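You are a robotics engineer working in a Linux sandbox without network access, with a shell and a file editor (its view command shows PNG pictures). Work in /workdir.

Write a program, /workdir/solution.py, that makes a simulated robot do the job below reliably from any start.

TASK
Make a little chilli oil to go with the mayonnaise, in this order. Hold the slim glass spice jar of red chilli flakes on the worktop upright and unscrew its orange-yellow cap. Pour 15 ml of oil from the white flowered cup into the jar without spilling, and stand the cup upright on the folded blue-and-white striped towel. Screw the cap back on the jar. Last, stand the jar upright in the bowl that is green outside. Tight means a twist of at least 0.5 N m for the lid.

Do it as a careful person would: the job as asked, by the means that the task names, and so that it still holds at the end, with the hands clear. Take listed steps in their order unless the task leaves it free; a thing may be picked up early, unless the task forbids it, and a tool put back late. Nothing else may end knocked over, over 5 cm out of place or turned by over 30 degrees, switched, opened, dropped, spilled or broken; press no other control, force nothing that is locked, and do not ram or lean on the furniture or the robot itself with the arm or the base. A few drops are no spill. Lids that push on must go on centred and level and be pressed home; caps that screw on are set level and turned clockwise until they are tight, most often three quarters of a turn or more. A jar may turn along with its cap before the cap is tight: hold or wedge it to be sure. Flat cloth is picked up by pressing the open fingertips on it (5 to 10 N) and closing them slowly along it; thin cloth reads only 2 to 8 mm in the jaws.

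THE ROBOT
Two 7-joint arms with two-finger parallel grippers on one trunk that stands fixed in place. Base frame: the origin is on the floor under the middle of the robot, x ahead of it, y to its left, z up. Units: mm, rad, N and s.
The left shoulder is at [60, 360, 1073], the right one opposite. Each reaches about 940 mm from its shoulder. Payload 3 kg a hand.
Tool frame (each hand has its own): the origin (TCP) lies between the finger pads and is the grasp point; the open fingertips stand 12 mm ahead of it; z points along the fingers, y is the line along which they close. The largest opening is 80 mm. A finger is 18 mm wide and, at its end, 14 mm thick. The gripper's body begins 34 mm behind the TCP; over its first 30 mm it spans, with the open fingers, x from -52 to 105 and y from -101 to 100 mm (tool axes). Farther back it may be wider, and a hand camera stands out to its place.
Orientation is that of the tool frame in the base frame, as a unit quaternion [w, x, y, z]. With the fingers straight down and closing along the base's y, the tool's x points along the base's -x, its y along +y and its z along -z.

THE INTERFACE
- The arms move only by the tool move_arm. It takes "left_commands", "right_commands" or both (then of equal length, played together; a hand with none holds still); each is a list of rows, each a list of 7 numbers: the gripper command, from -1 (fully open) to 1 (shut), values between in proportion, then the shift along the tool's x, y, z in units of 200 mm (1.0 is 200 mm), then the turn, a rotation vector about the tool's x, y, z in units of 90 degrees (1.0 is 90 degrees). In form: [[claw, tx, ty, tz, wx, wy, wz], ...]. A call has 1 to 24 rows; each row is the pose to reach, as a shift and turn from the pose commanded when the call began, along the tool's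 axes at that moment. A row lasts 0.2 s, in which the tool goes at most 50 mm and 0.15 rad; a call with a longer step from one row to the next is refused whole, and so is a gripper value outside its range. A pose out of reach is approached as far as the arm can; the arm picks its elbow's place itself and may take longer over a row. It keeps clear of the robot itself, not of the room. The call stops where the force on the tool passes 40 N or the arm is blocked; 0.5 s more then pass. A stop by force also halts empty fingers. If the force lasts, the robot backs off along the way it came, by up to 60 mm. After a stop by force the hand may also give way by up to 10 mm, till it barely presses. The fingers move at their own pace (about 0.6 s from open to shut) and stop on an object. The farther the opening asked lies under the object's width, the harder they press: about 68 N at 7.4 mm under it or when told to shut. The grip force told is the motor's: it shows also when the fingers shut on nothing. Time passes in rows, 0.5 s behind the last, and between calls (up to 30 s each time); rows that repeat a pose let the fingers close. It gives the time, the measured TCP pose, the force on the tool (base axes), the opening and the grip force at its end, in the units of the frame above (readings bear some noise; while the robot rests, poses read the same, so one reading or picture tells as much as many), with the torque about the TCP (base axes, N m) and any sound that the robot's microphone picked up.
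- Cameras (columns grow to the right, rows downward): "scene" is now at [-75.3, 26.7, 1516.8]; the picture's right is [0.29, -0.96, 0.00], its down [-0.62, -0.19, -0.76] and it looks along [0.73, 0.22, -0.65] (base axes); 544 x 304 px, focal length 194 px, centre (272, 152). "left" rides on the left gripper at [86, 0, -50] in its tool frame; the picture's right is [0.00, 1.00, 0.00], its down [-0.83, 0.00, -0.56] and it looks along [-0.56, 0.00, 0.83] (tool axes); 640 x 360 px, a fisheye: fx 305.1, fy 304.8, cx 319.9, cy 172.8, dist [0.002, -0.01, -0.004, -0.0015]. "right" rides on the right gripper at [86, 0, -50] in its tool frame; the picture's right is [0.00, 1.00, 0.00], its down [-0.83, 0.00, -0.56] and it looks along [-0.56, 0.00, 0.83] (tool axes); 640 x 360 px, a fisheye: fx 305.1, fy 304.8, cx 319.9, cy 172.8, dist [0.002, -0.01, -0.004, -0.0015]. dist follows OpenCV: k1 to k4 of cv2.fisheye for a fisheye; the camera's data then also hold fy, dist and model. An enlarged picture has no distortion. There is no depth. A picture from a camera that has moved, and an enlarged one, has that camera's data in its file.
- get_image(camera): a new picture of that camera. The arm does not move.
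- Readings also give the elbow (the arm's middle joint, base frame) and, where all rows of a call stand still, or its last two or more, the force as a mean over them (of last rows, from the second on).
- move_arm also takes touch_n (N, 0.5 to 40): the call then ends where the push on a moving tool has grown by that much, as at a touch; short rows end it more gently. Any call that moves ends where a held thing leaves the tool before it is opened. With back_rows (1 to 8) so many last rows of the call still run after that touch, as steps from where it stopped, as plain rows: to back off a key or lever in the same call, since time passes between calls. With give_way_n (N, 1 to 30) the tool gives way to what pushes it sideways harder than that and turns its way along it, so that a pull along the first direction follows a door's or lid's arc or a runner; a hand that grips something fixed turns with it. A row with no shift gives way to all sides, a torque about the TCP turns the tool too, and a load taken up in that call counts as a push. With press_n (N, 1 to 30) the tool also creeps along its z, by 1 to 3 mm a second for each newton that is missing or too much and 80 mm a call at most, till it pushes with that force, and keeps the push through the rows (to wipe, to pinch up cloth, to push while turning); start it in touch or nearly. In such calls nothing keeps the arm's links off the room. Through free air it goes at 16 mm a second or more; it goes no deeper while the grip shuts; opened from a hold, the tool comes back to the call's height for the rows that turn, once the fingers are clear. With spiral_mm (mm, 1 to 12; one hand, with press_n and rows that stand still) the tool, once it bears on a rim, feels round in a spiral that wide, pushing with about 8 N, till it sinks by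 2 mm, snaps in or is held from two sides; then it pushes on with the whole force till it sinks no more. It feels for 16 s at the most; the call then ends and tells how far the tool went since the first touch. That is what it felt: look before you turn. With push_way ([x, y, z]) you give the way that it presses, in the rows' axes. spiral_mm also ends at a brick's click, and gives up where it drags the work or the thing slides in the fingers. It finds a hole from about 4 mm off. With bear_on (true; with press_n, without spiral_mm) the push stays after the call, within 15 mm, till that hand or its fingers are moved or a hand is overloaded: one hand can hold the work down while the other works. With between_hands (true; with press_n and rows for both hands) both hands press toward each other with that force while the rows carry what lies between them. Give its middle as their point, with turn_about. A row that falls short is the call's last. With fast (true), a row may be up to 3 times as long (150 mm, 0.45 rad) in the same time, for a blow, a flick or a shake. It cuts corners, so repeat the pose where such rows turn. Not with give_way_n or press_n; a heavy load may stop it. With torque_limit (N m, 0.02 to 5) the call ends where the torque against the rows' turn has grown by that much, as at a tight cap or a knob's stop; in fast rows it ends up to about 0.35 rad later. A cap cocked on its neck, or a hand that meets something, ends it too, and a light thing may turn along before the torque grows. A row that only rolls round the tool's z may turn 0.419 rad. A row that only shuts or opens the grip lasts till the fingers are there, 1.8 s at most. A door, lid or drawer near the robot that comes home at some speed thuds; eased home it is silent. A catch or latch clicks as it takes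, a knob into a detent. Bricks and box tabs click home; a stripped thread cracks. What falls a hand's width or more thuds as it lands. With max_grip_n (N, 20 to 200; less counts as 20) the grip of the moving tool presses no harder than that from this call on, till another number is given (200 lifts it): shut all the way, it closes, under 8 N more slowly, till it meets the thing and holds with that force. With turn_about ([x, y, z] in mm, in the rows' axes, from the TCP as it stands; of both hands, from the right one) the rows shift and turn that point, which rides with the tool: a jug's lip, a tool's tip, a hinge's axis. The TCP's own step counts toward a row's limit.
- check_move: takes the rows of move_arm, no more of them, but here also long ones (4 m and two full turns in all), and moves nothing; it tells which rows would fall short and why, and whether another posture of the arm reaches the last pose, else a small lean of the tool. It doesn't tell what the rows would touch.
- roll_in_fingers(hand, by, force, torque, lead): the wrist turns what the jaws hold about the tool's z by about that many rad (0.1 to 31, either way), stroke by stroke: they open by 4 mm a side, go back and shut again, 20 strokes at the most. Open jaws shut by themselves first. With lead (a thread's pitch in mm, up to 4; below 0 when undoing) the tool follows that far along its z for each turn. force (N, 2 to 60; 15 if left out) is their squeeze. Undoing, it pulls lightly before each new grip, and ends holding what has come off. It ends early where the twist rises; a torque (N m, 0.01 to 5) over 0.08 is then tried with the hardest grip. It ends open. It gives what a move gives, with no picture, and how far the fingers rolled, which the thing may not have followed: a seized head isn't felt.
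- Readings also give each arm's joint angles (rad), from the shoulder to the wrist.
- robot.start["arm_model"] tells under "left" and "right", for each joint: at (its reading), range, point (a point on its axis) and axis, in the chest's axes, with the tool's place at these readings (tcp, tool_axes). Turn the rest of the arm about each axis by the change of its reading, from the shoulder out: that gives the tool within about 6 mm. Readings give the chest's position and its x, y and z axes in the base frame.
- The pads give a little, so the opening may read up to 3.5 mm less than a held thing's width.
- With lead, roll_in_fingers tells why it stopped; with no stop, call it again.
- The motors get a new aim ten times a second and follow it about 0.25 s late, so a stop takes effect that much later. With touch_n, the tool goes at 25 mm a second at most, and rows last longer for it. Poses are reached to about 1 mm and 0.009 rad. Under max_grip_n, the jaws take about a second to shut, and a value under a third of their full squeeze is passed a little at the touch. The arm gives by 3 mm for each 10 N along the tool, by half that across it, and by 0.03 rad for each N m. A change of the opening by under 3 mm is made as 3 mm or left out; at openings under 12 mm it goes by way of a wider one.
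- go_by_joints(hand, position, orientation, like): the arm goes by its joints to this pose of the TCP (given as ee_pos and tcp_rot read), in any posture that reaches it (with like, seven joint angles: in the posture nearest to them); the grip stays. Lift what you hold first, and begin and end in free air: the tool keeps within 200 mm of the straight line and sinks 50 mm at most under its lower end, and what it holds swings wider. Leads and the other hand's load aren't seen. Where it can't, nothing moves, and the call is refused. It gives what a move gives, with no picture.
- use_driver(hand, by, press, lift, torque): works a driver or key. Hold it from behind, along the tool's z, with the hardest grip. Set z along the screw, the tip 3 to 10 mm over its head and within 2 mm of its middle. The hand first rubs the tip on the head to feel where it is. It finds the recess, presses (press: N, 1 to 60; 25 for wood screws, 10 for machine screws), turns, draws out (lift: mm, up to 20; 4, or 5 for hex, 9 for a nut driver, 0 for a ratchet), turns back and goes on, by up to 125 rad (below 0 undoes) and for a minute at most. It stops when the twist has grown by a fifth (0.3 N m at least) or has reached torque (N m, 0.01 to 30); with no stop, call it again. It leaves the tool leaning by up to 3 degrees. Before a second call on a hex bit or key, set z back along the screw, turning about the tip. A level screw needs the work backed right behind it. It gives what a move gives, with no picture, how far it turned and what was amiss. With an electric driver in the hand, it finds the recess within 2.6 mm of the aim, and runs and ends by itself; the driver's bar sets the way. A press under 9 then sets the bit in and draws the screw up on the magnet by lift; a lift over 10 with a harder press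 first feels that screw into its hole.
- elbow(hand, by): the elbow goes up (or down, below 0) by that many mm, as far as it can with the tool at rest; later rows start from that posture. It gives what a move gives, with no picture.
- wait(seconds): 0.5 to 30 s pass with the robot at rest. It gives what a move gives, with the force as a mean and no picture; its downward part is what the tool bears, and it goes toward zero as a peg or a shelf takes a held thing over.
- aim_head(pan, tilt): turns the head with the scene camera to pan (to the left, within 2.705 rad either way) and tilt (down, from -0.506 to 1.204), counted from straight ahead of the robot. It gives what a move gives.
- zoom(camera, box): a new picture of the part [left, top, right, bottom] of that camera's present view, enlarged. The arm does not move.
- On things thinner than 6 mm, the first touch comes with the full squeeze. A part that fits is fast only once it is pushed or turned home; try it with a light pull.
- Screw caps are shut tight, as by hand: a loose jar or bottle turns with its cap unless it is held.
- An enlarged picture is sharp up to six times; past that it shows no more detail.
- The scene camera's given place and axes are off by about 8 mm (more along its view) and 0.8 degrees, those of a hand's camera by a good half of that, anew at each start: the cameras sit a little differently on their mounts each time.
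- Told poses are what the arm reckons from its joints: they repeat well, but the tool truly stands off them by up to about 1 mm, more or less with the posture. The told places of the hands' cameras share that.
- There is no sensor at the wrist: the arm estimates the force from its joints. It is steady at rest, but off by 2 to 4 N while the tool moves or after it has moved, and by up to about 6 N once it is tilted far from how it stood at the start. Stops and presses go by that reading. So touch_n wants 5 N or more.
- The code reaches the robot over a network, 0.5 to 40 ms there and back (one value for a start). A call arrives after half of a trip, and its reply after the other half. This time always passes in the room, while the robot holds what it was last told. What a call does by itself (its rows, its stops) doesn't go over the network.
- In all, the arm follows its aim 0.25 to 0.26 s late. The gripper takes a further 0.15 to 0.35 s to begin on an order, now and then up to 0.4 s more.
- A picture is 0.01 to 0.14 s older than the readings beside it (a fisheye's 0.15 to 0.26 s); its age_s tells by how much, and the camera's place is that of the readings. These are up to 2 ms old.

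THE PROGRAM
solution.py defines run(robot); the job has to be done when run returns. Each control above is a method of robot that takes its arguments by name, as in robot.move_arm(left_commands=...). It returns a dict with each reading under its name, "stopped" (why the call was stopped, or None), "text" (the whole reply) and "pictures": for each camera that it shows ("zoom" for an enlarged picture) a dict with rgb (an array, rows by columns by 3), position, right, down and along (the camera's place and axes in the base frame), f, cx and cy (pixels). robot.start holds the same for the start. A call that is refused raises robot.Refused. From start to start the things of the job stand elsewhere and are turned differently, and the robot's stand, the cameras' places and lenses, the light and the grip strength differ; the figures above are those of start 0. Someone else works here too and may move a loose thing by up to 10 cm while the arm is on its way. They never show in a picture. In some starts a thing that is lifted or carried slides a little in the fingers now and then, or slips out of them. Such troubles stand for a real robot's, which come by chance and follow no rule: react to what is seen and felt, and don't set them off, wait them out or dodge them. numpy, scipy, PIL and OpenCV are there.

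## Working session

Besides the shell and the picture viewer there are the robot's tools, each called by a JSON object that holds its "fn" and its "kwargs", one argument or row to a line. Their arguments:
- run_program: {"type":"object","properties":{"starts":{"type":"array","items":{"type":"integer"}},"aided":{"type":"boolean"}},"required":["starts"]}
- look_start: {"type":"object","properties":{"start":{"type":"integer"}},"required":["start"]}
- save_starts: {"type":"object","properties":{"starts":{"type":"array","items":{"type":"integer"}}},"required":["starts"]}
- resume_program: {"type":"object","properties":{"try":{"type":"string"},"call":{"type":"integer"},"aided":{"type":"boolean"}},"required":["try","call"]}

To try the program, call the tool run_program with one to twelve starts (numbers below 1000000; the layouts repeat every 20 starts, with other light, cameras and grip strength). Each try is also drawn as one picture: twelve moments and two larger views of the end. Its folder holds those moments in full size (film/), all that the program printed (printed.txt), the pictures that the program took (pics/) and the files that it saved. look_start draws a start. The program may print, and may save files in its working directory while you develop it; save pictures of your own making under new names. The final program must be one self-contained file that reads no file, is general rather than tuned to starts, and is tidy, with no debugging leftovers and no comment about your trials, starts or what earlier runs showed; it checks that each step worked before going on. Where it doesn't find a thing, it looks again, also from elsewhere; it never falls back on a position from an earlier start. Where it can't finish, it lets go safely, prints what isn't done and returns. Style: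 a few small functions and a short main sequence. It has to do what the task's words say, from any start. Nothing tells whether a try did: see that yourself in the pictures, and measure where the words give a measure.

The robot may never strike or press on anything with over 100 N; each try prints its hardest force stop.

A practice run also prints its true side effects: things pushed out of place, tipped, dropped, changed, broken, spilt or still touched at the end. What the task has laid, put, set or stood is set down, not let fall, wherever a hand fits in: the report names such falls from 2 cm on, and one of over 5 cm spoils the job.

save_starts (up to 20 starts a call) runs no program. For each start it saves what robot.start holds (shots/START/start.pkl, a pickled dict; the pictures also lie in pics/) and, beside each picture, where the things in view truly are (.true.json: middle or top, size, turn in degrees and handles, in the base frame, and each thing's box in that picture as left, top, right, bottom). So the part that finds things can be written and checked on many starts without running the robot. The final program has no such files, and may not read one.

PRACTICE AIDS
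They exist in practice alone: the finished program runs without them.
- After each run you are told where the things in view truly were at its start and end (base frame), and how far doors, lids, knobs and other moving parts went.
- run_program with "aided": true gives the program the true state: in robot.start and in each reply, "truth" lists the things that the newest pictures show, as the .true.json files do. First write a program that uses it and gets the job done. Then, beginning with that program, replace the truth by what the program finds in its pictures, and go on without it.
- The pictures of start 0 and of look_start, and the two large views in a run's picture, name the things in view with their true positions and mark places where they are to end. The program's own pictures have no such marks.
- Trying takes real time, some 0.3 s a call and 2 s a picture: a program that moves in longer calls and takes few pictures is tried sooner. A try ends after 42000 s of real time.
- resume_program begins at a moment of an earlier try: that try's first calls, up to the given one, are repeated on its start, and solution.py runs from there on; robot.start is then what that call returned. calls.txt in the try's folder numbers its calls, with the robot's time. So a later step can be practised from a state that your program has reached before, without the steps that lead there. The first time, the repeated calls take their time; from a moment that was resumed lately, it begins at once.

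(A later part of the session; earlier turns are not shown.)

```bash
cd /workdir && cat src/10_core.py src/15_find.py
```

```text
"""Chilli oil: open the spice jar, pour 15 ml of oil into it, shut it and stand it in the bowl.

Lengths are in mm, angles in degrees. A hand's attitude is given by its yaw (the bearing of its
camera side) and its lean about the closing line: 0 is straight down, positive lifts the camera.
"""
from contextlib import suppress
from functools import cached_property

import cv2
import numpy as np
from scipy import ndimage
from scipy.optimize import least_squares
from scipy.spatial.transform import Rotation

TOP = 900.0                             # height of the worktop
JAR_HEIGHT, JAR_RADIUS, NECK_RADIUS = 100.0, 21.5, 16.3
CAP_HEIGHT, CAP_RADIUS, CAP_SEAT = 18.0, 19.5, 85.0
CUP_HEIGHT, CUP_RADIUS, CUP_BORE = 85.0, 37.3, 33.75
BOWL_HEIGHT, BOWL_RADIUS, BOWL_FLOOR = 68.0, 74.0, 8.0
TOWEL_HEIGHT, TOWEL_SIDE = 17.0, 160.0
UP = np.array([0.0, 0.0, 1.0])

# Ranges of hue, saturation and value, with the worktop as white.
COLOURS = {
    "yellow": ((38, 56), (0.5, 1), (0.6, 9)),
    "sheen": ((38, 70), (0.13, 1), (0.95, 9)),
    "red": ((-15, 18), (0.45, 1), (0.15, 9)),
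    "olive": ((35, 75), (0.3, 1), (0.1, 0.55)),
    "green": ((62, 160), (0.08, 1), (0.15, 9)),
    "cream": ((25, 75), (0.05, 0.3), (0.6, 9)),
    "blue": ((208, 232), (0.3, 1), (0.25, 9)),
    "dim": ((-40, 320), (0, 1), (0, 0.6)),
    "pale": ((-40, 320), (0, 0.2), (0.55, 9)),
}


class Trouble(Exception):
    """A step could not be done."""


# ---------------------------------------------------------------- geometry

def heading(angle):
    angle = np.radians(angle)
    return np.stack([np.cos(angle), np.sin(angle), np.zeros_like(angle)], -1)


def bearing(v):
    return np.degrees(np.arctan2(v[1], v[0]))


def wrap(angle):
    return (angle + 180) % 360 - 180


def unit(v):
    return v / np.linalg.norm(v, axis=-1, keepdims=True)


def at(place, z):
    return np.array([place[0], place[1], z], float)


def apart(a, b):
    return np.linalg.norm(np.subtract(a, b)[..., :2], axis=-1)


def attitude(yaw, lean):
    c, s = np.cos(np.radians(lean)), np.sin(np.radians(lean))
    x, z = c * heading(yaw) + s * UP, s * heading(yaw) - c * UP
    return np.column_stack([x, np.cross(z, x), z])


def ring(radius, z=0.0, n=60):
    return radius * heading(np.arange(n) * 360 / n) + z * UP


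def lattice(*spans):
    return np.stack(np.meshgrid(*spans, indexing="ij"), -1).reshape(-1, 3).astype(float)


# ---------------------------------------------------------------- pictures

class View:
    """A picture with its camera's true place."""

    def __init__(self, picture, shift=0.0):
        self.rgb = picture["rgb"]
        self.origin = np.asarray(picture["position"]) + shift
        self.axes = np.column_stack([picture[k] for k in ("right", "down", "along")])
        self.focal = np.array([picture["f"], picture.get("fy", picture["f"])])
        self.centre = np.array([picture["cx"], picture["cy"]])
        self.dist = picture["dist"] if picture.get("model") == "fisheye" else None
        self.size = np.array(self.rgb.shape[1::-1])

    def stretch(self, angle):
        return 1 + sum(k * angle ** (2 * i + 2) for i, k in enumerate(self.dist))

    def pixels(self, points):
        v = (np.asarray(points) - self.origin) @ self.axes
        if self.dist is None:
            return self.centre + self.focal * v[..., :2] / np.maximum(v[..., 2:], 1e-3)
        r = np.maximum(np.linalg.norm(v[..., :2], axis=-1, keepdims=True), 1e-9)
        angle = np.minimum(np.arctan2(r, v[..., 2:]), 1.3)
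        return self.centre + self.focal * v[..., :2] / r * angle * self.stretch(angle)

    def rays(self, pixels):
        v = (np.asarray(pixels) - self.centre) / self.focal
        r = np.maximum(np.linalg.norm(v, axis=-1, keepdims=True), 1e-9)
        angle = np.arctan(r) if self.dist is None else r / self.stretch(r / self.stretch(r))
        return np.concatenate([v / r * np.sin(angle), np.cos(angle)], -1) @ self.axes.T

    def on_level(self, pixels, z):
        rays = self.rays(pixels)
        return self.origin + rays * (z - self.origin[2]) / np.minimum(rays[..., 2:], -1e-3)

    def sample(self, image, points):
        """The image's values where these points show; 0 outside the picture."""
        return ndimage.map_coordinates(image * 1.0, np.moveaxis(self.pixels(points), -1, 0)[::-1], order=1)

    @cached_property
    def hsv(self):
        rgb = cv2.GaussianBlur(self.rgb.astype(np.float32), (0, 0), 0.7)
        pale = rgb[(rgb.min(2) > 0.7 * rgb.max(2)) & (rgb.min(2) > 50)]
        white = np.percentile(pale if len(pale) else rgb + 1, 70, axis=0).astype(np.float32)
        hsv = cv2.cvtColor(rgb / white, cv2.COLOR_RGB2HSV)
        hsv[..., 0] = (hsv[..., 0] + 40) % 360 - 40
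        return hsv

    def mask(self, colour):
        low, high = np.transpose(COLOURS[colour])
        return ((self.hsv >= low) & (self.hsv <= high)).all(-1)

    @cached_property
    def edges(self):
        """Each pixel's edge as a complex number: twice its direction, and up to 1 in size."""
        shade = np.log(self.rgb.mean(2) + 20)
        slope = sum(part * ndimage.gaussian_filter(shade, 0.9, order) for part, order in ((1, (1, 0)), (-1j, (0, 1))))
        return slope ** 2 / (abs(slope) ** 2 + 0.012 ** 2)

    def follows(self, curves):
        """How well the picture's edges run along each point of these curves, from -1 to 1."""
        way = np.gradient(self.pixels(curves) @ [1, 1j], axis=-1)
        return (self.sample(self.edges, curves) * np.exp(-2j * np.angle(way))).real

    def trace(self, curve, reach):
        """The rays to the sharpest edge that runs within so many pixels of a curve."""
        middle = self.pixels(curve)
        across = unit(np.gradient(middle, axis=0))[:, ::-1] * [1, -1]
        pixels = middle[:, None] + np.arange(-reach, reach, 0.2)[:, None] * across[:, None]
        shade = ndimage.map_coordinates(np.log(self.rgb[..., 2] + 40.0), pixels.T[::-1], order=1, mode="nearest").T
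        sharpest = abs(ndimage.gaussian_filter(shade, (1.5, 5), (0, 1))).argmax(1)
        return self.rays(pixels[range(len(curve)), sharpest][((middle > reach) & (middle < self.size - reach)).all(1)])


def blobs(mask, least):
    """The pixels of each patch of a mask, the largest first."""
    labels, _ = ndimage.label(mask, np.ones((3, 3)))
    sizes = np.bincount(labels.ravel())
    return [np.argwhere(labels == k)[:, ::-1] for k in np.argsort(-sizes) if k and sizes[k] >= least]


# ---------------------------------------------------------------- finding things
# Each finder yields places with a score; from 0.55 on, the picture shows the thing there.

OVER_OIL = 61                           # roughly how high the cup's rim stands over its oil
CAP = np.r_[ring(CAP_RADIUS, -9), ring(CAP_RADIUS, 7.5), ring(CAP_RADIUS - 1.2, 9)]


def fit_rim(view, guess, radii, span):
    """The middle of the level rim near the guess, and how well the picture shows it. No edge runs beyond a rim."""
    rim = np.array([ring(radius) for radius in radii])
    beyond = np.multiply.outer([1.17, 1.29], radii[-1] * heading(bearing(guess - view.origin) + np.linspace(-50, 50, 12)))
    best = guess[None]
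    for reach, count, weight, keep in ((span, 61, 1, 40), (span / 60, 5, 1, 1), (0.8, 9, 0, 1)):
        steps = np.linspace(-reach, reach, count)
        middles = (best[:, None] + lattice(steps, steps, [0])).reshape(-1, 1, 1, 3)
        scores = view.follows(middles + rim).mean((1, 2)) - weight * view.follows(middles + beyond).clip(0).mean((1, 2))
        best = middles[np.argsort(-scores)[:keep], 0, 0]
    return best[0], scores.max() / max(view.sample(np.ones(view.size[::-1]), best + rim).mean(), 0.7)


def fit_circle(view, middle, axes, radius, reach):
    """Shift a circle till it lies on the edge near it. Returns its middle, and the share of it that fits."""
    rays, normal = view.trace(middle + ring(radius, n=240) @ axes.T, reach), axes[:, 2]

    def misfit(trial):
        way = trial - view.origin
        return np.linalg.norm(rays * (way @ normal / (rays @ normal))[:, None] - way, axis=1) - radius

    fit = least_squares(misfit, middle, loss="cauchy", f_scale=0.15)
    return fit.x, np.mean(abs(fit.fun) < 0.3)


def fit_outline(view, patch, shape, z):
    """Slide a convex shape along a level till its outline matches the patch. The shape gives its points for a place."""
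    ways = ring(1, n=24)[:, :2].T
    seen = (patch @ ways).max(0) + 0.5

    def misfit(trial):
        return (view.pixels(shape(at(trial, z))) @ ways).max(0) - seen + trial[2]

    fit = least_squares(misfit, [*view.on_level(patch.mean(0), z)[:2], 0], loss="soft_l1", f_scale=0.7)
    blur = max(abs(fit.x[2]) - 1, 0)
    return at(fit.x, z), 1 - 4 * (2 * np.abs(fit.fun).mean() + blur) / np.sqrt(len(patch) / np.pi)


def find_cap(view, foot):
    yellow, sheen, glare = view.mask("yellow"), view.mask("sheen"), view.rgb[..., 1] > 244
    for mask in (yellow, yellow | sheen, yellow | sheen | glare):
        for patch in blobs(ndimage.binary_propagation(yellow, mask=mask), 120)[:4]:
            yield fit_outline(view, patch, lambda middle: middle + CAP, foot + CAP_HEIGHT / 2)


def find_mouth(view):
    flakes = ndimage.binary_dilation(view.mask("red"), iterations=2)
    for patch in blobs(flakes, 150)[:3]:
        guess = at(view.on_level(patch.mean(0), TOP + 60), TOP + JAR_HEIGHT)
        place, score = fit_rim(view, guess, (NECK_RADIUS,), 24)
        yield place, score * min(1, 2 * view.sample(flakes, at(place, TOP + 66) + ring(10)).mean())


def oil_outline(view, surface):
    """The points that bound the oil as it shows through the cup's mouth."""
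    points = surface + np.r_[ring(CUP_BORE, n=180), ring(CUP_BORE, OVER_OIL, n=180)]
    sight = view.origin - points
    off = apart(points + sight * (OVER_OIL + 2 * (surface - points)[:, 2:]) / sight[:, 2:], surface)
    return points[off <= max(off.min(), CUP_BORE)]


def find_cup(view, towel, last):
    """By its rim; from close by also by its oil, since glare may hide a white rim."""
    def rim_over(place):
        return at(place, TOP + CUP_HEIGHT + TOWEL_HEIGHT * (towel is not None and apart(place, towel) < 85))

    if last is not None:
        place, score = fit_rim(view, rim_over(last), (CUP_BORE, CUP_RADIUS), 20)
        yield place, 1.5 * score
    olive = view.mask("olive")
    for patch in blobs(olive, 40)[:3]:
        yield fit_rim(view, rim_over(view.on_level(patch.mean(0), TOP + 30)), (CUP_BORE, CUP_RADIUS), 42)
    for patch in blobs(ndimage.binary_dilation(olive, iterations=10, mask=view.mask("dim")), 2000)[:1]:
        rim = rim_over(view.on_level(patch.mean(0), TOP + 30))[2]
        place, score = fit_outline(view, patch, lambda surface: oil_outline(view, surface), rim - OVER_OIL)
        yield at(place, rim), min(score, 0.56)


def find_bowl(view):
    green = ndimage.binary_dilation(view.mask("green"), iterations=2)
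    for patch in blobs(ndimage.binary_opening(view.mask("cream"), iterations=3), 700)[:3]:
        guess = at(view.on_level(patch.mean(0), TOP + 55), TOP + BOWL_HEIGHT)
        place, score = fit_rim(view, guess, (BOWL_RADIUS,), 45)
        yield place, score * min(1.25, 5 * view.sample(green, place + ring(BOWL_RADIUS)).mean())


def find_towel(view):
    stripes = view.mask("blue")
    for patch in blobs(ndimage.binary_dilation(stripes, iterations=12), 1500)[:2]:
        points = view.on_level(patch[stripes[patch[:, 1], patch[:, 0]]], TOP + TOWEL_HEIGHT)
        middle, sides, _ = cv2.minAreaRect(points[:, :2].astype(np.float32))
        yield at(middle, TOP + TOWEL_HEIGHT), 1 - np.abs(np.subtract(sides, TOWEL_SIDE)).sum() / 70


def find_handle(views, rim):
    """The bearing of the cup's handle: the pictures' edges must run along both sides of its bow."""
    angles, arc = np.arange(0, 360, 2.0), np.radians(np.linspace(-60, 80, 24))[:, None]
    bow = rim + heading(angles)[:, None] * (45 + 21.5 * np.cos(arc)) + (22 * np.sin(arc) - 31.5) * UP
    total = np.zeros(len(angles))
    for view in views:
        sight = view.origin - bow
        aside = 4.3 * unit(np.cross(np.gradient(bow, axis=1), sight))
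        shown = apart(bow + sight * (rim - bow)[..., 2:] / sight[..., 2:], rim) > CUP_RADIUS + 3
        scores = ((view.follows(bow + aside) + view.follows(bow - aside)) * shown).sum(1) / (shown.sum(1) + 4)
        total += ndimage.maximum_filter1d(scores, 3, mode="wrap")
    return angles[total.argmax()]


def bare_worktop(view):
    """The largest pale patch that no edge cuts."""
    plain = ndimage.binary_opening(view.mask("pale") & (abs(view.edges) < 0.7), np.ones((5, 5)))
    bare = np.zeros_like(plain)
    for patch in blobs(plain, 1)[:1]:
        bare[patch[:, 1], patch[:, 0]] = True
    return ndimage.binary_closing(bare, iterations=5)


def front_edge(views):
    """How far ahead the worktop begins: at the last long straight edge that runs across the pictures."""
    lines = lattice(np.arange(250, 640, 2), np.arange(-300, 300, 10), [TOP]).reshape(-1, 60, 3)
    return lines[np.max([view.follows(lines).mean(1) for view in views], 0) > 0.55, 0, 0].max(initial=0)


class Thing:
    """Something on the worktop, the room it takes and where it was last seen."""

    def __init__(self, name, finder, radius, height, width=None):
        self.name, self.finder, self.radius, self.height, self.width = name, finder, radius, height, width
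        self.place = None

    def spot(self, views):
        """Take the place from the best sighting; returns the pictures that show the thing there."""
        seen = [(score, place, view) for view in views for place, score in self.finder(view)
                if score > 0.55 and 280 < place[0] < 1050 and abs(place[1]) < 650]
        if seen:
            self.place = max(seen, key=lambda sighting: sighting[0])[1]
        return list({view for _, place, view in seen if apart(place, self.place) < 15})

    def bulk(self, place=None):
        """Upright cylinders (place, radius, top) that hold the thing where it is, or at another place."""
        return [(self.place if place is None else place, self.radius, TOP + self.height)]


class Jar(Thing):
    def __init__(self):
        super().__init__("jar", self.find, JAR_RADIUS + 2, JAR_HEIGHT + 7, 2 * CAP_RADIUS)
        self.state = "tight"            # or "loose", or "open"

    def find(self, view):
        return find_mouth(view) if self.state == "open" else find_cap(view, TOP + CAP_SEAT + 4 * (self.state == "loose"))

    def spot(self, views):
        if self.state != "tight" and len(views) > 1:
            capped = any(score > 0.55 for view in views for _, score in find_cap(view, TOP + CAP_SEAT + 4))
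            self.state = "loose" if capped else "open"
        return super().spot(views)


class Cup(Thing):
    def __init__(self, towel):
        super().__init__("cup", lambda view: find_cup(view, towel.place, self.place), 72, CUP_HEIGHT, 2 * CUP_RADIUS)
        self.handle = None

    def spot(self, views):
        showing = super().spot(views)
        if showing and len(views) > 1:
            self.handle = find_handle(showing, self.place)
        return showing

    def bulk(self, place=None, handle=None):
        rim, handle = (self.place, self.handle) if place is None else (place, handle)
        return [(rim, CUP_RADIUS + 3, rim[2]), (rim + 54 * heading(handle), 20, rim[2] - 5)]
```

```bash
cd /workdir && cat src/20_hand.py src/30_kitchen.py
```

```text
# ---------------------------------------------------------------- the hands

CLEAR = TOP + 190                       # a height at which a hand passes over the things of the job
PAD = np.array([-2.0, 46.0, 4.0])       # the middle of an open finger's dark pad, in tool axes


class Hand:
    """One arm with its gripper and camera."""

    def __init__(self, robot, name, readings):
        self.robot, self.name, self.readings = robot, name, readings
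        self.side = 1 if name == "left" else -1
        self.shoulder = np.array([60, 360 * self.side, 1073])
        self.claw = -1.0
        self.yaw = 180.0
        self.lens = np.zeros(3)         # how far the camera sits from its told place, in tool axes
        self.brightest = 0.0
        self.trail = []                 # the poses through which it has carried what it holds
        self.calibrate(View(readings["pictures"][name]))

    def call(self, tool, **arguments):
        try:
            reply = getattr(self.robot, tool)(**arguments)
        except self.robot.Refused as refusal:
            raise Trouble(f"the {self.name} arm refused: {refusal}") from None
        self.readings.update(reply)
        return reply

    def read(self, what):
        return np.array(self.readings[f"{self.name}_{what}"], float)

    @property
    def place(self):
        return self.read("ee_pos")

    @property
    def axes(self):
        return Rotation.from_quat(np.roll(self.read("tcp_rot"), -1)).as_matrix()

    @property
    def pose(self):
        """Place, yaw and lean. The yaw is counted on from the last one, so the wrist never winds up."""
        x, y, z = self.axes.T
        self.yaw += wrap(bearing(y) + 90 - self.yaw)
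        return np.r_[self.place, self.yaw, np.degrees(np.arctan2(x[2], -z[2]))]

    def rows(self, poses):
        axes, place = self.axes, self.place
        return [[self.claw, *(axes.T @ (pose[:3] - place) / 200).tolist(),
                 *(Rotation.from_matrix(axes.T @ attitude(*pose[3:])).as_rotvec(degrees=True) / 90).tolist()]
                for pose in poses]

    def follow(self, poses, **limits):
        """Go through these poses, one a row. True if nothing stopped the hand."""
        poses = [*poses, poses[-1], poses[-1]]
        for first in range(0, len(poses), 24):
            part = poses[first:first + 24]
            reply = self.call("move_arm", **{self.name + "_commands": self.rows(part)}, **limits)
            if np.abs(self.pose - part[-1]).max() > 8 or reply["stopped"]:
                return False
        return True

    def move(self, goal, speed=200.0, spin=35.0, **limits):
        """Go straight to a pose. True if nothing stopped the hand."""
        start = self.pose
        way = goal - start
        steps = int(np.ceil(5 * max(np.linalg.norm(way[:3]) / speed, np.hypot(*way[3:]) / spin, 0.1)))
        marks = np.convolve(np.ones(steps), [1, 1] if steps > 2 else [1]).cumsum()
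        return self.follow(start + np.outer(marks / marks[-1], way), **limits)

    def route(self, goal):
        """Up, over and down to a pose."""
        start, top = self.pose, max(CLEAR, min(self.place[2], goal[2]))
        if np.abs(goal - start).max() < 30:
            return [goal]
        legs = [raised(pose, top - pose[2]) for pose in (start, goal) if pose[2] < top - 1]
        return [*legs, goal]

    def can(self, first, *further):
        """Whether the arm could travel to a pose, go on through further ones and rise from the last."""
        poses, last = [self.pose], further[-1]
        for goal in (*self.route(first), *further, raised(last, max(CLEAR - last[2], 0))):
            steps = int(np.hypot(*(goal - poses[-1])[3:]) // 60) + 1
            poses += list(np.linspace(poses[-1], goal, steps + 1)[1:])
        return "every row is in reach" in self.robot.check_move(**{self.name + "_commands": self.rows(poses[1:])})["text"]

    def travel(self, goal):
        for pose in self.route(goal):
            if not self.move(pose):
                raise Trouble(f"the {self.name} hand did not get through")

    def park(self):
        self.travel(np.array([420, 400 * self.side, TOP + 320, 180, 0]))

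    def grip(self, opening, **limits):
        """Drive the jaws to an opening; returns the one they came to."""
        self.claw = 1 - opening / 40
        self.call("move_arm", **{self.name + "_commands": [[self.claw, 0, 0, 0, 0, 0, 0]]}, **limits)
        return float(self.read("opening"))

    def look_closely(self, box):
        return View(self.call("zoom", camera=self.name, box=box)["pictures"]["zoom"], self.axes @ self.lens)

    def look(self):
        picture = self.call("get_image", camera=self.name)["pictures"][self.name]
        if self.read("opening") > 79.5:
            self.calibrate(View(picture))
        return View(picture, self.axes @ self.lens)

    def calibrate(self, view):
        """The pads are dark in every picture; the rays to them tell where the camera truly sits."""
        shade = view.rgb.max(2)
        self.brightest = np.maximum(self.brightest, shade / np.percentile(shade[:, 120:520], 85))
        dark = blobs(ndimage.binary_opening(self.brightest < 0.45, np.ones((7, 7))), 900)
        across, offsets = [], []
        for side in (-1, 1):
            pad = self.place + self.axes @ (PAD * [1, side, 1])
            patch = min(dark, key=lambda p: np.linalg.norm(p.mean(0) - view.pixels(pad)), default=[])
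            if not 1400 < len(patch) < 3400:
                return
            ray = unit(view.rays(patch).mean(0))
            across.append(np.eye(3) - np.outer(ray, ray))
            offsets.append(across[-1] @ (pad - view.origin))
        self.lens = self.axes.T @ np.linalg.lstsq(np.vstack(across), np.hstack(offsets), rcond=None)[0]


def posed(place, z, yaw, lean):
    return np.array([place[0], place[1], z, yaw, lean], float)


def raised(pose, by):
    return pose + [0, 0, by, 0, 0]


def moved(pose, by):
    return pose + [by[0], by[1], 0, 0, 0]


def turned(pose, by):
    return pose + [0, 0, 0, by, 0]


def backed(pose, by):
    return pose - by * np.r_[attitude(*pose[3:])[:, 2], 0, 0]


# ---------------------------------------------------------------- the worktop

# Balls (x, y, z in tool axes, radius) that fill an open hand and its wrist.
HAND_PARTS = np.array([
    (0, 47, 2, 12), (0, -47, 2, 12), (0, 68, -22, 16), (0, -68, -22, 16), (0, 85, -54, 20), (0, -85, -54, 20),
    (0, 45, -54, 20), (0, -45, -54, 20), (-34, 0, -65, 22), (87, 0, -51, 27), (0, 0, -110, 55), (0, 0, -165, 55),
    (0, 0, -220, 70), (0, 0, -290, 70)])

# Where the hands look at the worktop from (x, y, yaw, lean); the later ones serve when a thing is not found.
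VANTAGES = [
    [("right", 540, -190, 180, 30), ("left", 540, 260, 180, 30), ("right", 610, -120, 180, 8),
     ("left", 640, 210, 180, 4)],
    [("right", 560, -330, 180, 20), ("left", 620, 90, 180, 22), ("left", 700, 130, 165, 0), ("left", 640, 380, 180, 12)],
    [("left", 470, 330, 150, 15), ("right", 470, -40, 210, 25), ("right", 480, -300, 200, 0)],
]
SPOTS = lattice(np.arange(280, 900, 10), np.arange(-400, 500, 10), [TOP])


def room(poses, bulks):
    """The least gap between a hand at these poses and upright cylinders."""
    balls = np.array([pose[:3] + HAND_PARTS[:, :3] @ attitude(*pose[3:]).T for pose in poses])
    return min((np.maximum(apart(balls, place) - radius, balls[..., 2] - top) - HAND_PARTS[:, 3]).min()
               for place, radius, top in bulks)


def gap(places, bulks):
    """The least level distance between these places and upright cylinders."""
    return min(np.min(apart(places, place)) - radius for place, radius, _ in bulks)


class Kitchen:
    """The two hands and what is known of the things."""

    def __init__(self, robot):
        readings = dict(robot.start)
        self.left, self.right = Hand(robot, "left", readings), Hand(robot, "right", readings)
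        self.cap = Thing("cap", lambda view: find_cap(view, TOP), CAP_RADIUS, CAP_HEIGHT, 2 * CAP_RADIUS)
        self.bowl = Thing("bowl", find_bowl, BOWL_RADIUS + 2, BOWL_HEIGHT)
        self.towel = Thing("towel", find_towel, 0.7 * TOWEL_SIDE, TOWEL_HEIGHT)
        self.jar, self.cup = Jar(), Cup(self.towel)
        self.leeway = None              # for each of the SPOTS, how far the worktop is bare round it
        self.shunned = []               # spots that no hand could bring a thing to
        self.work_poses = None          # where the hands go when they work on the cap
        self.oil_to_keep = None         # the depth of oil that is to stay in the cup

    def park(self):
        self.right.park()
        self.left.park()

    def survey(self):
        """Find the things and map the bare worktop."""
        views, missing = [], [self.jar, self.cap, self.towel, self.cup, self.bowl]
        for vantages in VANTAGES:
            for name, x, y, yaw, lean in vantages:
                hand = getattr(self, name)
                hand.travel(np.array([x, y, TOP + 320, yaw, lean]))
                views.append(hand.look())
                if vantages is not VANTAGES[0]:
                    hand.park()
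            self.park()
            missing = [thing for thing in missing if not thing.spot(views)]
            if not missing or missing == [self.cap] and self.jar.state != "open":
                return self.map_worktop(views)
        raise Trouble(f"the {missing[-1].name} is nowhere to be seen")

    def map_worktop(self, views):
        """The jar's and the cup's places count as bare, since those two may be moved."""
        bare = np.any([view.sample(bare_worktop(view), SPOTS) > 0.5 for view in views]
                      + [apart(SPOTS, thing.place) < thing.radius + 15 for thing in (self.jar, self.cup)], 0)
        bare &= SPOTS[:, 0] > front_edge(views) + 4
        self.leeway = 10 * ndimage.distance_transform_edt(np.pad(bare.reshape(-1, 90), 1))[1:-1, 1:-1].ravel()

    def bare_spots(self, leeway, x, y):
        """Places within these ranges with that much bare worktop round them."""
        inside = ((SPOTS >= (x[0], y[0], 0)) & (SPOTS <= (x[1], y[1], TOP)) & (SPOTS % 20 == 0)).all(1)
        return [spot for spot in SPOTS[inside & (self.leeway >= leeway)]
                if all(apart(spot, shunned) > 70 for shunned in self.shunned)]

    def others(self, *but):
        """What a hand or a carried thing must keep clear of."""
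        things = [self.jar, self.cup, self.bowl] + [self.cap] * (self.jar.state == "open")
        return [bulk for thing in things if thing not in but for bulk in thing.bulk()]

    def way(self, thing, start, goal):
        """The poses that carry a thing low from start to goal, round the others or else over them."""
        def margin(*stops):
            line = np.concatenate([np.linspace(a[:3], b[:3], 16) for a, b in zip(stops, stops[1:])])
            return gap(line, self.others(thing)) - thing.radius

        enough = min(15, margin(start, start) - 2, margin(goal, goal) - 2)
        if margin(start, goal) > enough:
            return [goal]
        vias = [via for via in self.bare_spots(20, (340, 760), (-300, 420)) if margin(start, via, goal) > enough]
        if not vias:
            return [raised(start, JAR_HEIGHT), raised(goal, JAR_HEIGHT), goal]
        via = min(vias, key=lambda via: apart(via, start[:3]) + apart(via, goal[:3]))
        return [np.r_[via[:2], (start[2:] + goal[2:]) / 2], goal]
```

```bash
cd /workdir && cat src/40_handling.py src/50_cap.py
```

```text
# ---------------------------------------------------------------- taking, carrying and setting down

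LIFT = 25                               # things are carried this low over the worktop


def sight(hand, thing, vantage):
    """Look at the thing from close by, and follow it till the hand is lined up. Returns how far it was off."""
    planned = thing.place
    for _ in range(3):
        before = thing.place
        hand.travel(moved(vantage, before - planned))
        if not thing.spot([hand.look()]) or apart(thing.place, planned) > 25:
            raise Trouble(f"the {thing.name} is not where it was")
        if apart(thing.place, before) < 4:
            break
    return thing.place - planned


def take(hand, thing, pose, width=None, vantage=None):
    """Correct the pose by a close look, go in and grip. Returns the pose."""
    pose = moved(pose, sight(hand, thing, backed(pose, 60) if vantage is None else vantage))
    hand.grip(min(thing.width + 14, 80))
    if vantage is not None:
        hand.travel(backed(pose, 60))
    hand.move(backed(pose, 35), speed=80)
    if not hand.move(pose, touch_n=12):
        raise Trouble(f"the hand met something at the {thing.name}")
    if abs(hand.grip(0) - (width or thing.width)) > 4:
        raise Trouble(f"the fingers missed the {thing.name}")
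    hand.trail = [pose]
    return pose


def carry(hand, thing, poses):
    for pose in poses:
        if not hand.move(pose, speed=90, spin=25) or abs(hand.read("opening") - thing.width) > 8:
            raise Trouble(f"the {thing.name} slipped or met something")
        hand.trail.append(pose)


def set_down(hand, pose):
    """Lower what the hand holds till it stands. Returns how far above the pose that was."""
    if hand.move(raised(pose, 5), touch_n=10):
        hand.move(raised(pose, -4), speed=6, touch_n=6)
    return hand.place[2] - pose[2]


def let_go(hand):
    hand.grip(min(hand.read("opening") + 14, 80))
    hand.trail = []
    hand.move(backed(hand.pose, 60), speed=100)
    hand.grip(80)


def clear_hands(kitchen):
    """Put back whatever is being carried, let go and withdraw."""
    for hand in (kitchen.right, kitchen.left):
        if len(hand.trail) > 1 and hand.read("opening") > 15:
            for pose in hand.trail[:0:-1]:
                hand.move(pose, speed=60, spin=20)
            set_down(hand, hand.trail[0])
        if hand.claw > -1:
            let_go(hand)
    kitchen.park()


def confirm(hand, thing, goal):
    thing.place = goal
    if not thing.spot([hand.look()]) or apart(thing.place, goal) > 25:
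        raise Trouble(f"the {thing.name} does not stand where it was put")
    hand.park()


def ways_from_above(kitchen, thing, start, end, turns):
    """Hands and poses that could bring a thing from one gripping point to another, the handiest first."""
    hands = sorted((kitchen.right, kitchen.left), key=lambda hand: apart([start, end], hand.shoulder).max())
    for lean in (0, -15) if min(start[2], end[2]) < TOP + 40 else (0, -15, -30):
        for hand in hands:
            here, there = (180 + bearing(place - hand.shoulder) for place in (start, end))
            if turns:
                across = [wrap(thing.handle + angle - here) for angle in (0, 180, 30, -30, 150, -150)]
                yaws = sorted(((here + by, here + by + turn) for by in across for turn in turns),
                              key=lambda pair: max(abs(pair[0] - here), abs(pair[1] - there)))[:4]
            else:
                yaws = [(here + by, there + by) for by in (0, 35, -35, 70, -70)]
            for first, last in yaws:
                yield hand, np.r_[start, first, lean], np.r_[end, last, lean]


def take_from_above(kitchen, thing, height, goal, turns=(), lift=LIFT):
    """Grip a thing at this height so that the fingers can go on to the goal. Returns the hand and both its poses."""
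    bulks = kitchen.others(thing) if thing is kitchen.cup else kitchen.others(kitchen.jar, kitchen.cap)
    for hand, start, end in ways_from_above(kitchen, thing, at(thing.place, height), goal, turns):
        if room([start, end], bulks) > 8 and hand.can(backed(start, 60), start, raised(start, lift), raised(end, lift),
                                                      end, backed(end, 60)):
            return hand, take(hand, thing, start), end
    kitchen.shunned.append(goal)
    raise Trouble(f"no hand can move the {thing.name}")


def shift(kitchen, thing, goal, turns=()):
    """Move the shut jar or the cup to another place on the worktop. Returns how far that turned it."""
    height = TOP + (GRIP_CAP if thing is kitchen.jar else CUP_HEIGHT - 14)
    hand, start, end = take_from_above(kitchen, thing, height, at(goal, height), turns)
    carry(hand, thing, [raised(start, LIFT), *kitchen.way(thing, raised(start, LIFT), raised(end, LIFT))])
    set_down(hand, end)
    let_go(hand)
    confirm(hand, thing, goal)
    return end[3] - start[3]


# ---------------------------------------------------------------- the cap

GRIP_CAP = CAP_SEAT + 11                # height of the fingers on the cap of the standing jar
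ON_NECK, ON_WORKTOP = TOP + CAP_SEAT + 19, TOP + 15     # and on the loose cap, from above
HOLDING_YAWS = (270, 280, 260, 290, 250, 300, 310)
STROKE, RISE = 66, 0.6                  # one swing of the hand, and the thread's rise in it


def working_poses(place, yaw):
    """The left hand holds the jar from the side; the right one swings round the cap, slanted away from it."""
    first = max(220, yaw - 50)
    return [posed(place - 3 * heading(yaw), TOP + 63, yaw, 84),
            *(posed(place, TOP + GRIP_CAP + 1.5, first + turn, -50) for turn in (0, STROKE / 2, STROKE))]


def working_room(place, yaw):
    return [backed(pose, by) for pose in working_poses(place, yaw) for by in (0, 30, 60)]


def can_work(kitchen, place, yaw):
    hold, first, _, last = working_poses(place, yaw)
    return (kitchen.right.can(backed(first, 75), first, last, backed(last, 75))
            and kitchen.left.can(backed(hold, 60), hold, backed(hold, 60)))


def choose_work_spot(kitchen):
    """Where to work on the jar, and the holding hand's yaw, with room for the cup on the towel too."""
    jar, cup = kitchen.jar, kitchen.cup
    on_towel = kitchen.towel.place + CUP_HEIGHT * UP
    fixed = kitchen.bowl.bulk() + cup.bulk(on_towel, 30) + cup.bulk(on_towel, 80)
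    spots = kitchen.bare_spots(50, (480, 660), (-80, 200))
    if 465 < jar.place[0] < 675 and -95 < jar.place[1] < 215:
        spots.append(jar.place)

    def cost(choice):
        place, yaw = choice
        poses = working_room(place, yaw)
        cup_gap = room(poses, cup.bulk()) * (apart(place, cup.place) > 150)
        return (25 * max(25 - room(poses, fixed), 0) + min(25 * max(25 - cup_gap, 0), 250)
                + 150 * (place is not jar.place) + 0.4 * apart(place, (540, 50, 0)) + abs(yaw - 275) / 2)

    for place, yaw in sorted(((place, yaw) for place in spots for yaw in HOLDING_YAWS), key=cost):
        if can_work(kitchen, place, yaw):
            return place, yaw
    raise Trouble("there is no free place to work")


def clear_work_spot(kitchen):
    place, yaw = choose_work_spot(kitchen)
    kitchen.work_poses = poses = working_room(place, yaw)
    if room(poses, kitchen.cup.bulk()) < 14 or apart(place, kitchen.cup.place) < 150:
        move_cup_aside(kitchen, place, poses)
    if place is not kitchen.jar.place:
        shift(kitchen, kitchen.jar, place)


def grip_jar_and_cap(kitchen, swing):
    """Take the jar with the left hand, and its cap with the right one at the start of this swing."""
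    jar, others = kitchen.jar, kitchen.others(kitchen.jar)
    gaps = {yaw: min(room(working_room(jar.place, yaw), others), 25) for yaw in HOLDING_YAWS
            if can_work(kitchen, jar.place, yaw)}
    if max(gaps.values(), default=0) < 3:
        raise Trouble("there is no room for the hands at the jar")
    yaw = max(gaps, key=gaps.get)
    take(kitchen.left, jar, working_poses(jar.place, yaw)[0], width=2 * JAR_RADIUS - 1)
    _, first, middle, last = working_poses(jar.place, yaw)
    above = posed(jar.place + 70 * heading(middle[3]), CLEAR, middle[3], -25)
    take(kitchen.right, jar, first if swing > 0 else raised(last, 2), vantage=above)


def turn_cap(hand, angle):
    if not hand.move(raised(turned(hand.pose, angle), RISE * angle / STROKE), spin=25):
        raise Trouble("the cap does not turn")


def regrip(hand, angle):
    hand.grip(2 * CAP_RADIUS + 10)
    if not hand.move(turned(hand.pose, angle)) or abs(hand.grip(0) - 2 * CAP_RADIUS) > 4:
        raise Trouble("the fingers lost the cap")


def unscrew(hand):
    """Swing the gripped cap anticlockwise, a little more than a full turn in all."""
    for stroke in range(6):
        if stroke:
            regrip(hand, -STROKE)
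        turn_cap(hand, STROKE)


def tighten(hand, holder):
    """Turn the gripped cap clockwise by small steps till the twist between the hands shows it tight. Returns the turn."""
    def twist():
        return (hand.read("moment")[2] - holder.read("moment")[2]) / 2

    slack, firm_steps = twist(), 0
    for step in range(80):
        if step and step % 8 == 0:
            regrip(hand, STROKE)
        turn_cap(hand, -STROKE / 8)
        firm_steps += twist() - slack > 0.6
        if twist() - slack > 0.95 or firm_steps == 5:
            return step * STROKE / 8
    raise Trouble("the cap does not get tight")


def sight_mouth(kitchen, hand, pose):
    """Hold the cap just beyond the jar and look at the open mouth. Returns how far off that was."""
    jar, before = kitchen.jar, kitchen.jar.place
    carry(hand, kitchen.cap, [raised(moved(pose, -45 * heading(pose[3])), 25)])
    if not jar.spot([hand.look()]) or apart(jar.place, before) > 25:
        raise Trouble("the open jar does not show under the cap")
    return jar.place - before


def lay_cap_down(kitchen):
    jar, cap = kitchen.jar, kitchen.cap
    spots = [spot for spot in kitchen.bare_spots(50, (400, 760), (-260, 200)) if gap(spot, kitchen.others()) > 115]
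    if not spots:
        raise Trouble("there is no free place for the cap")
    goal = min(spots, key=lambda spot: apart(spot, jar.place - (0, 140, 0)))
    hand, start, end = take_from_above(kitchen, jar, ON_NECK, at(goal, ON_WORKTOP))
    carry(hand, cap, [raised(start, 25)])
    jar.state = "open"
    sight_mouth(kitchen, hand, start)
    carry(hand, cap, [raised(end, ON_NECK - ON_WORKTOP + 25), raised(end, 25)])
    set_down(hand, end)
    let_go(hand)
    confirm(hand, cap, goal)


def seat_cap(hand, pose):
    """The cap fits closely: lower it at one place after another round the aim till it goes over the neck."""
    for offset in (np.zeros(3), *ring(1.1, n=6), *ring(2.2, n=11)):
        hand.move(raised(moved(pose, offset), 17), speed=30)
        if set_down(hand, moved(pose, offset)) < 5:
            return
    raise Trouble("the cap does not go over the neck")


def put_cap_on(kitchen):
    jar, cap = kitchen.jar, kitchen.cap
    hand, start, end = take_from_above(kitchen, cap, ON_WORKTOP, at(jar.place, ON_NECK))
    carry(hand, cap, [raised(start, ON_NECK - ON_WORKTOP + 25)])
    end = moved(end, sight_mouth(kitchen, hand, end))
    carry(hand, cap, [raised(end, 25)])
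    seat_cap(hand, end)
    let_go(hand)
    jar.state = "loose"
    confirm(hand, jar, end[:3])
```

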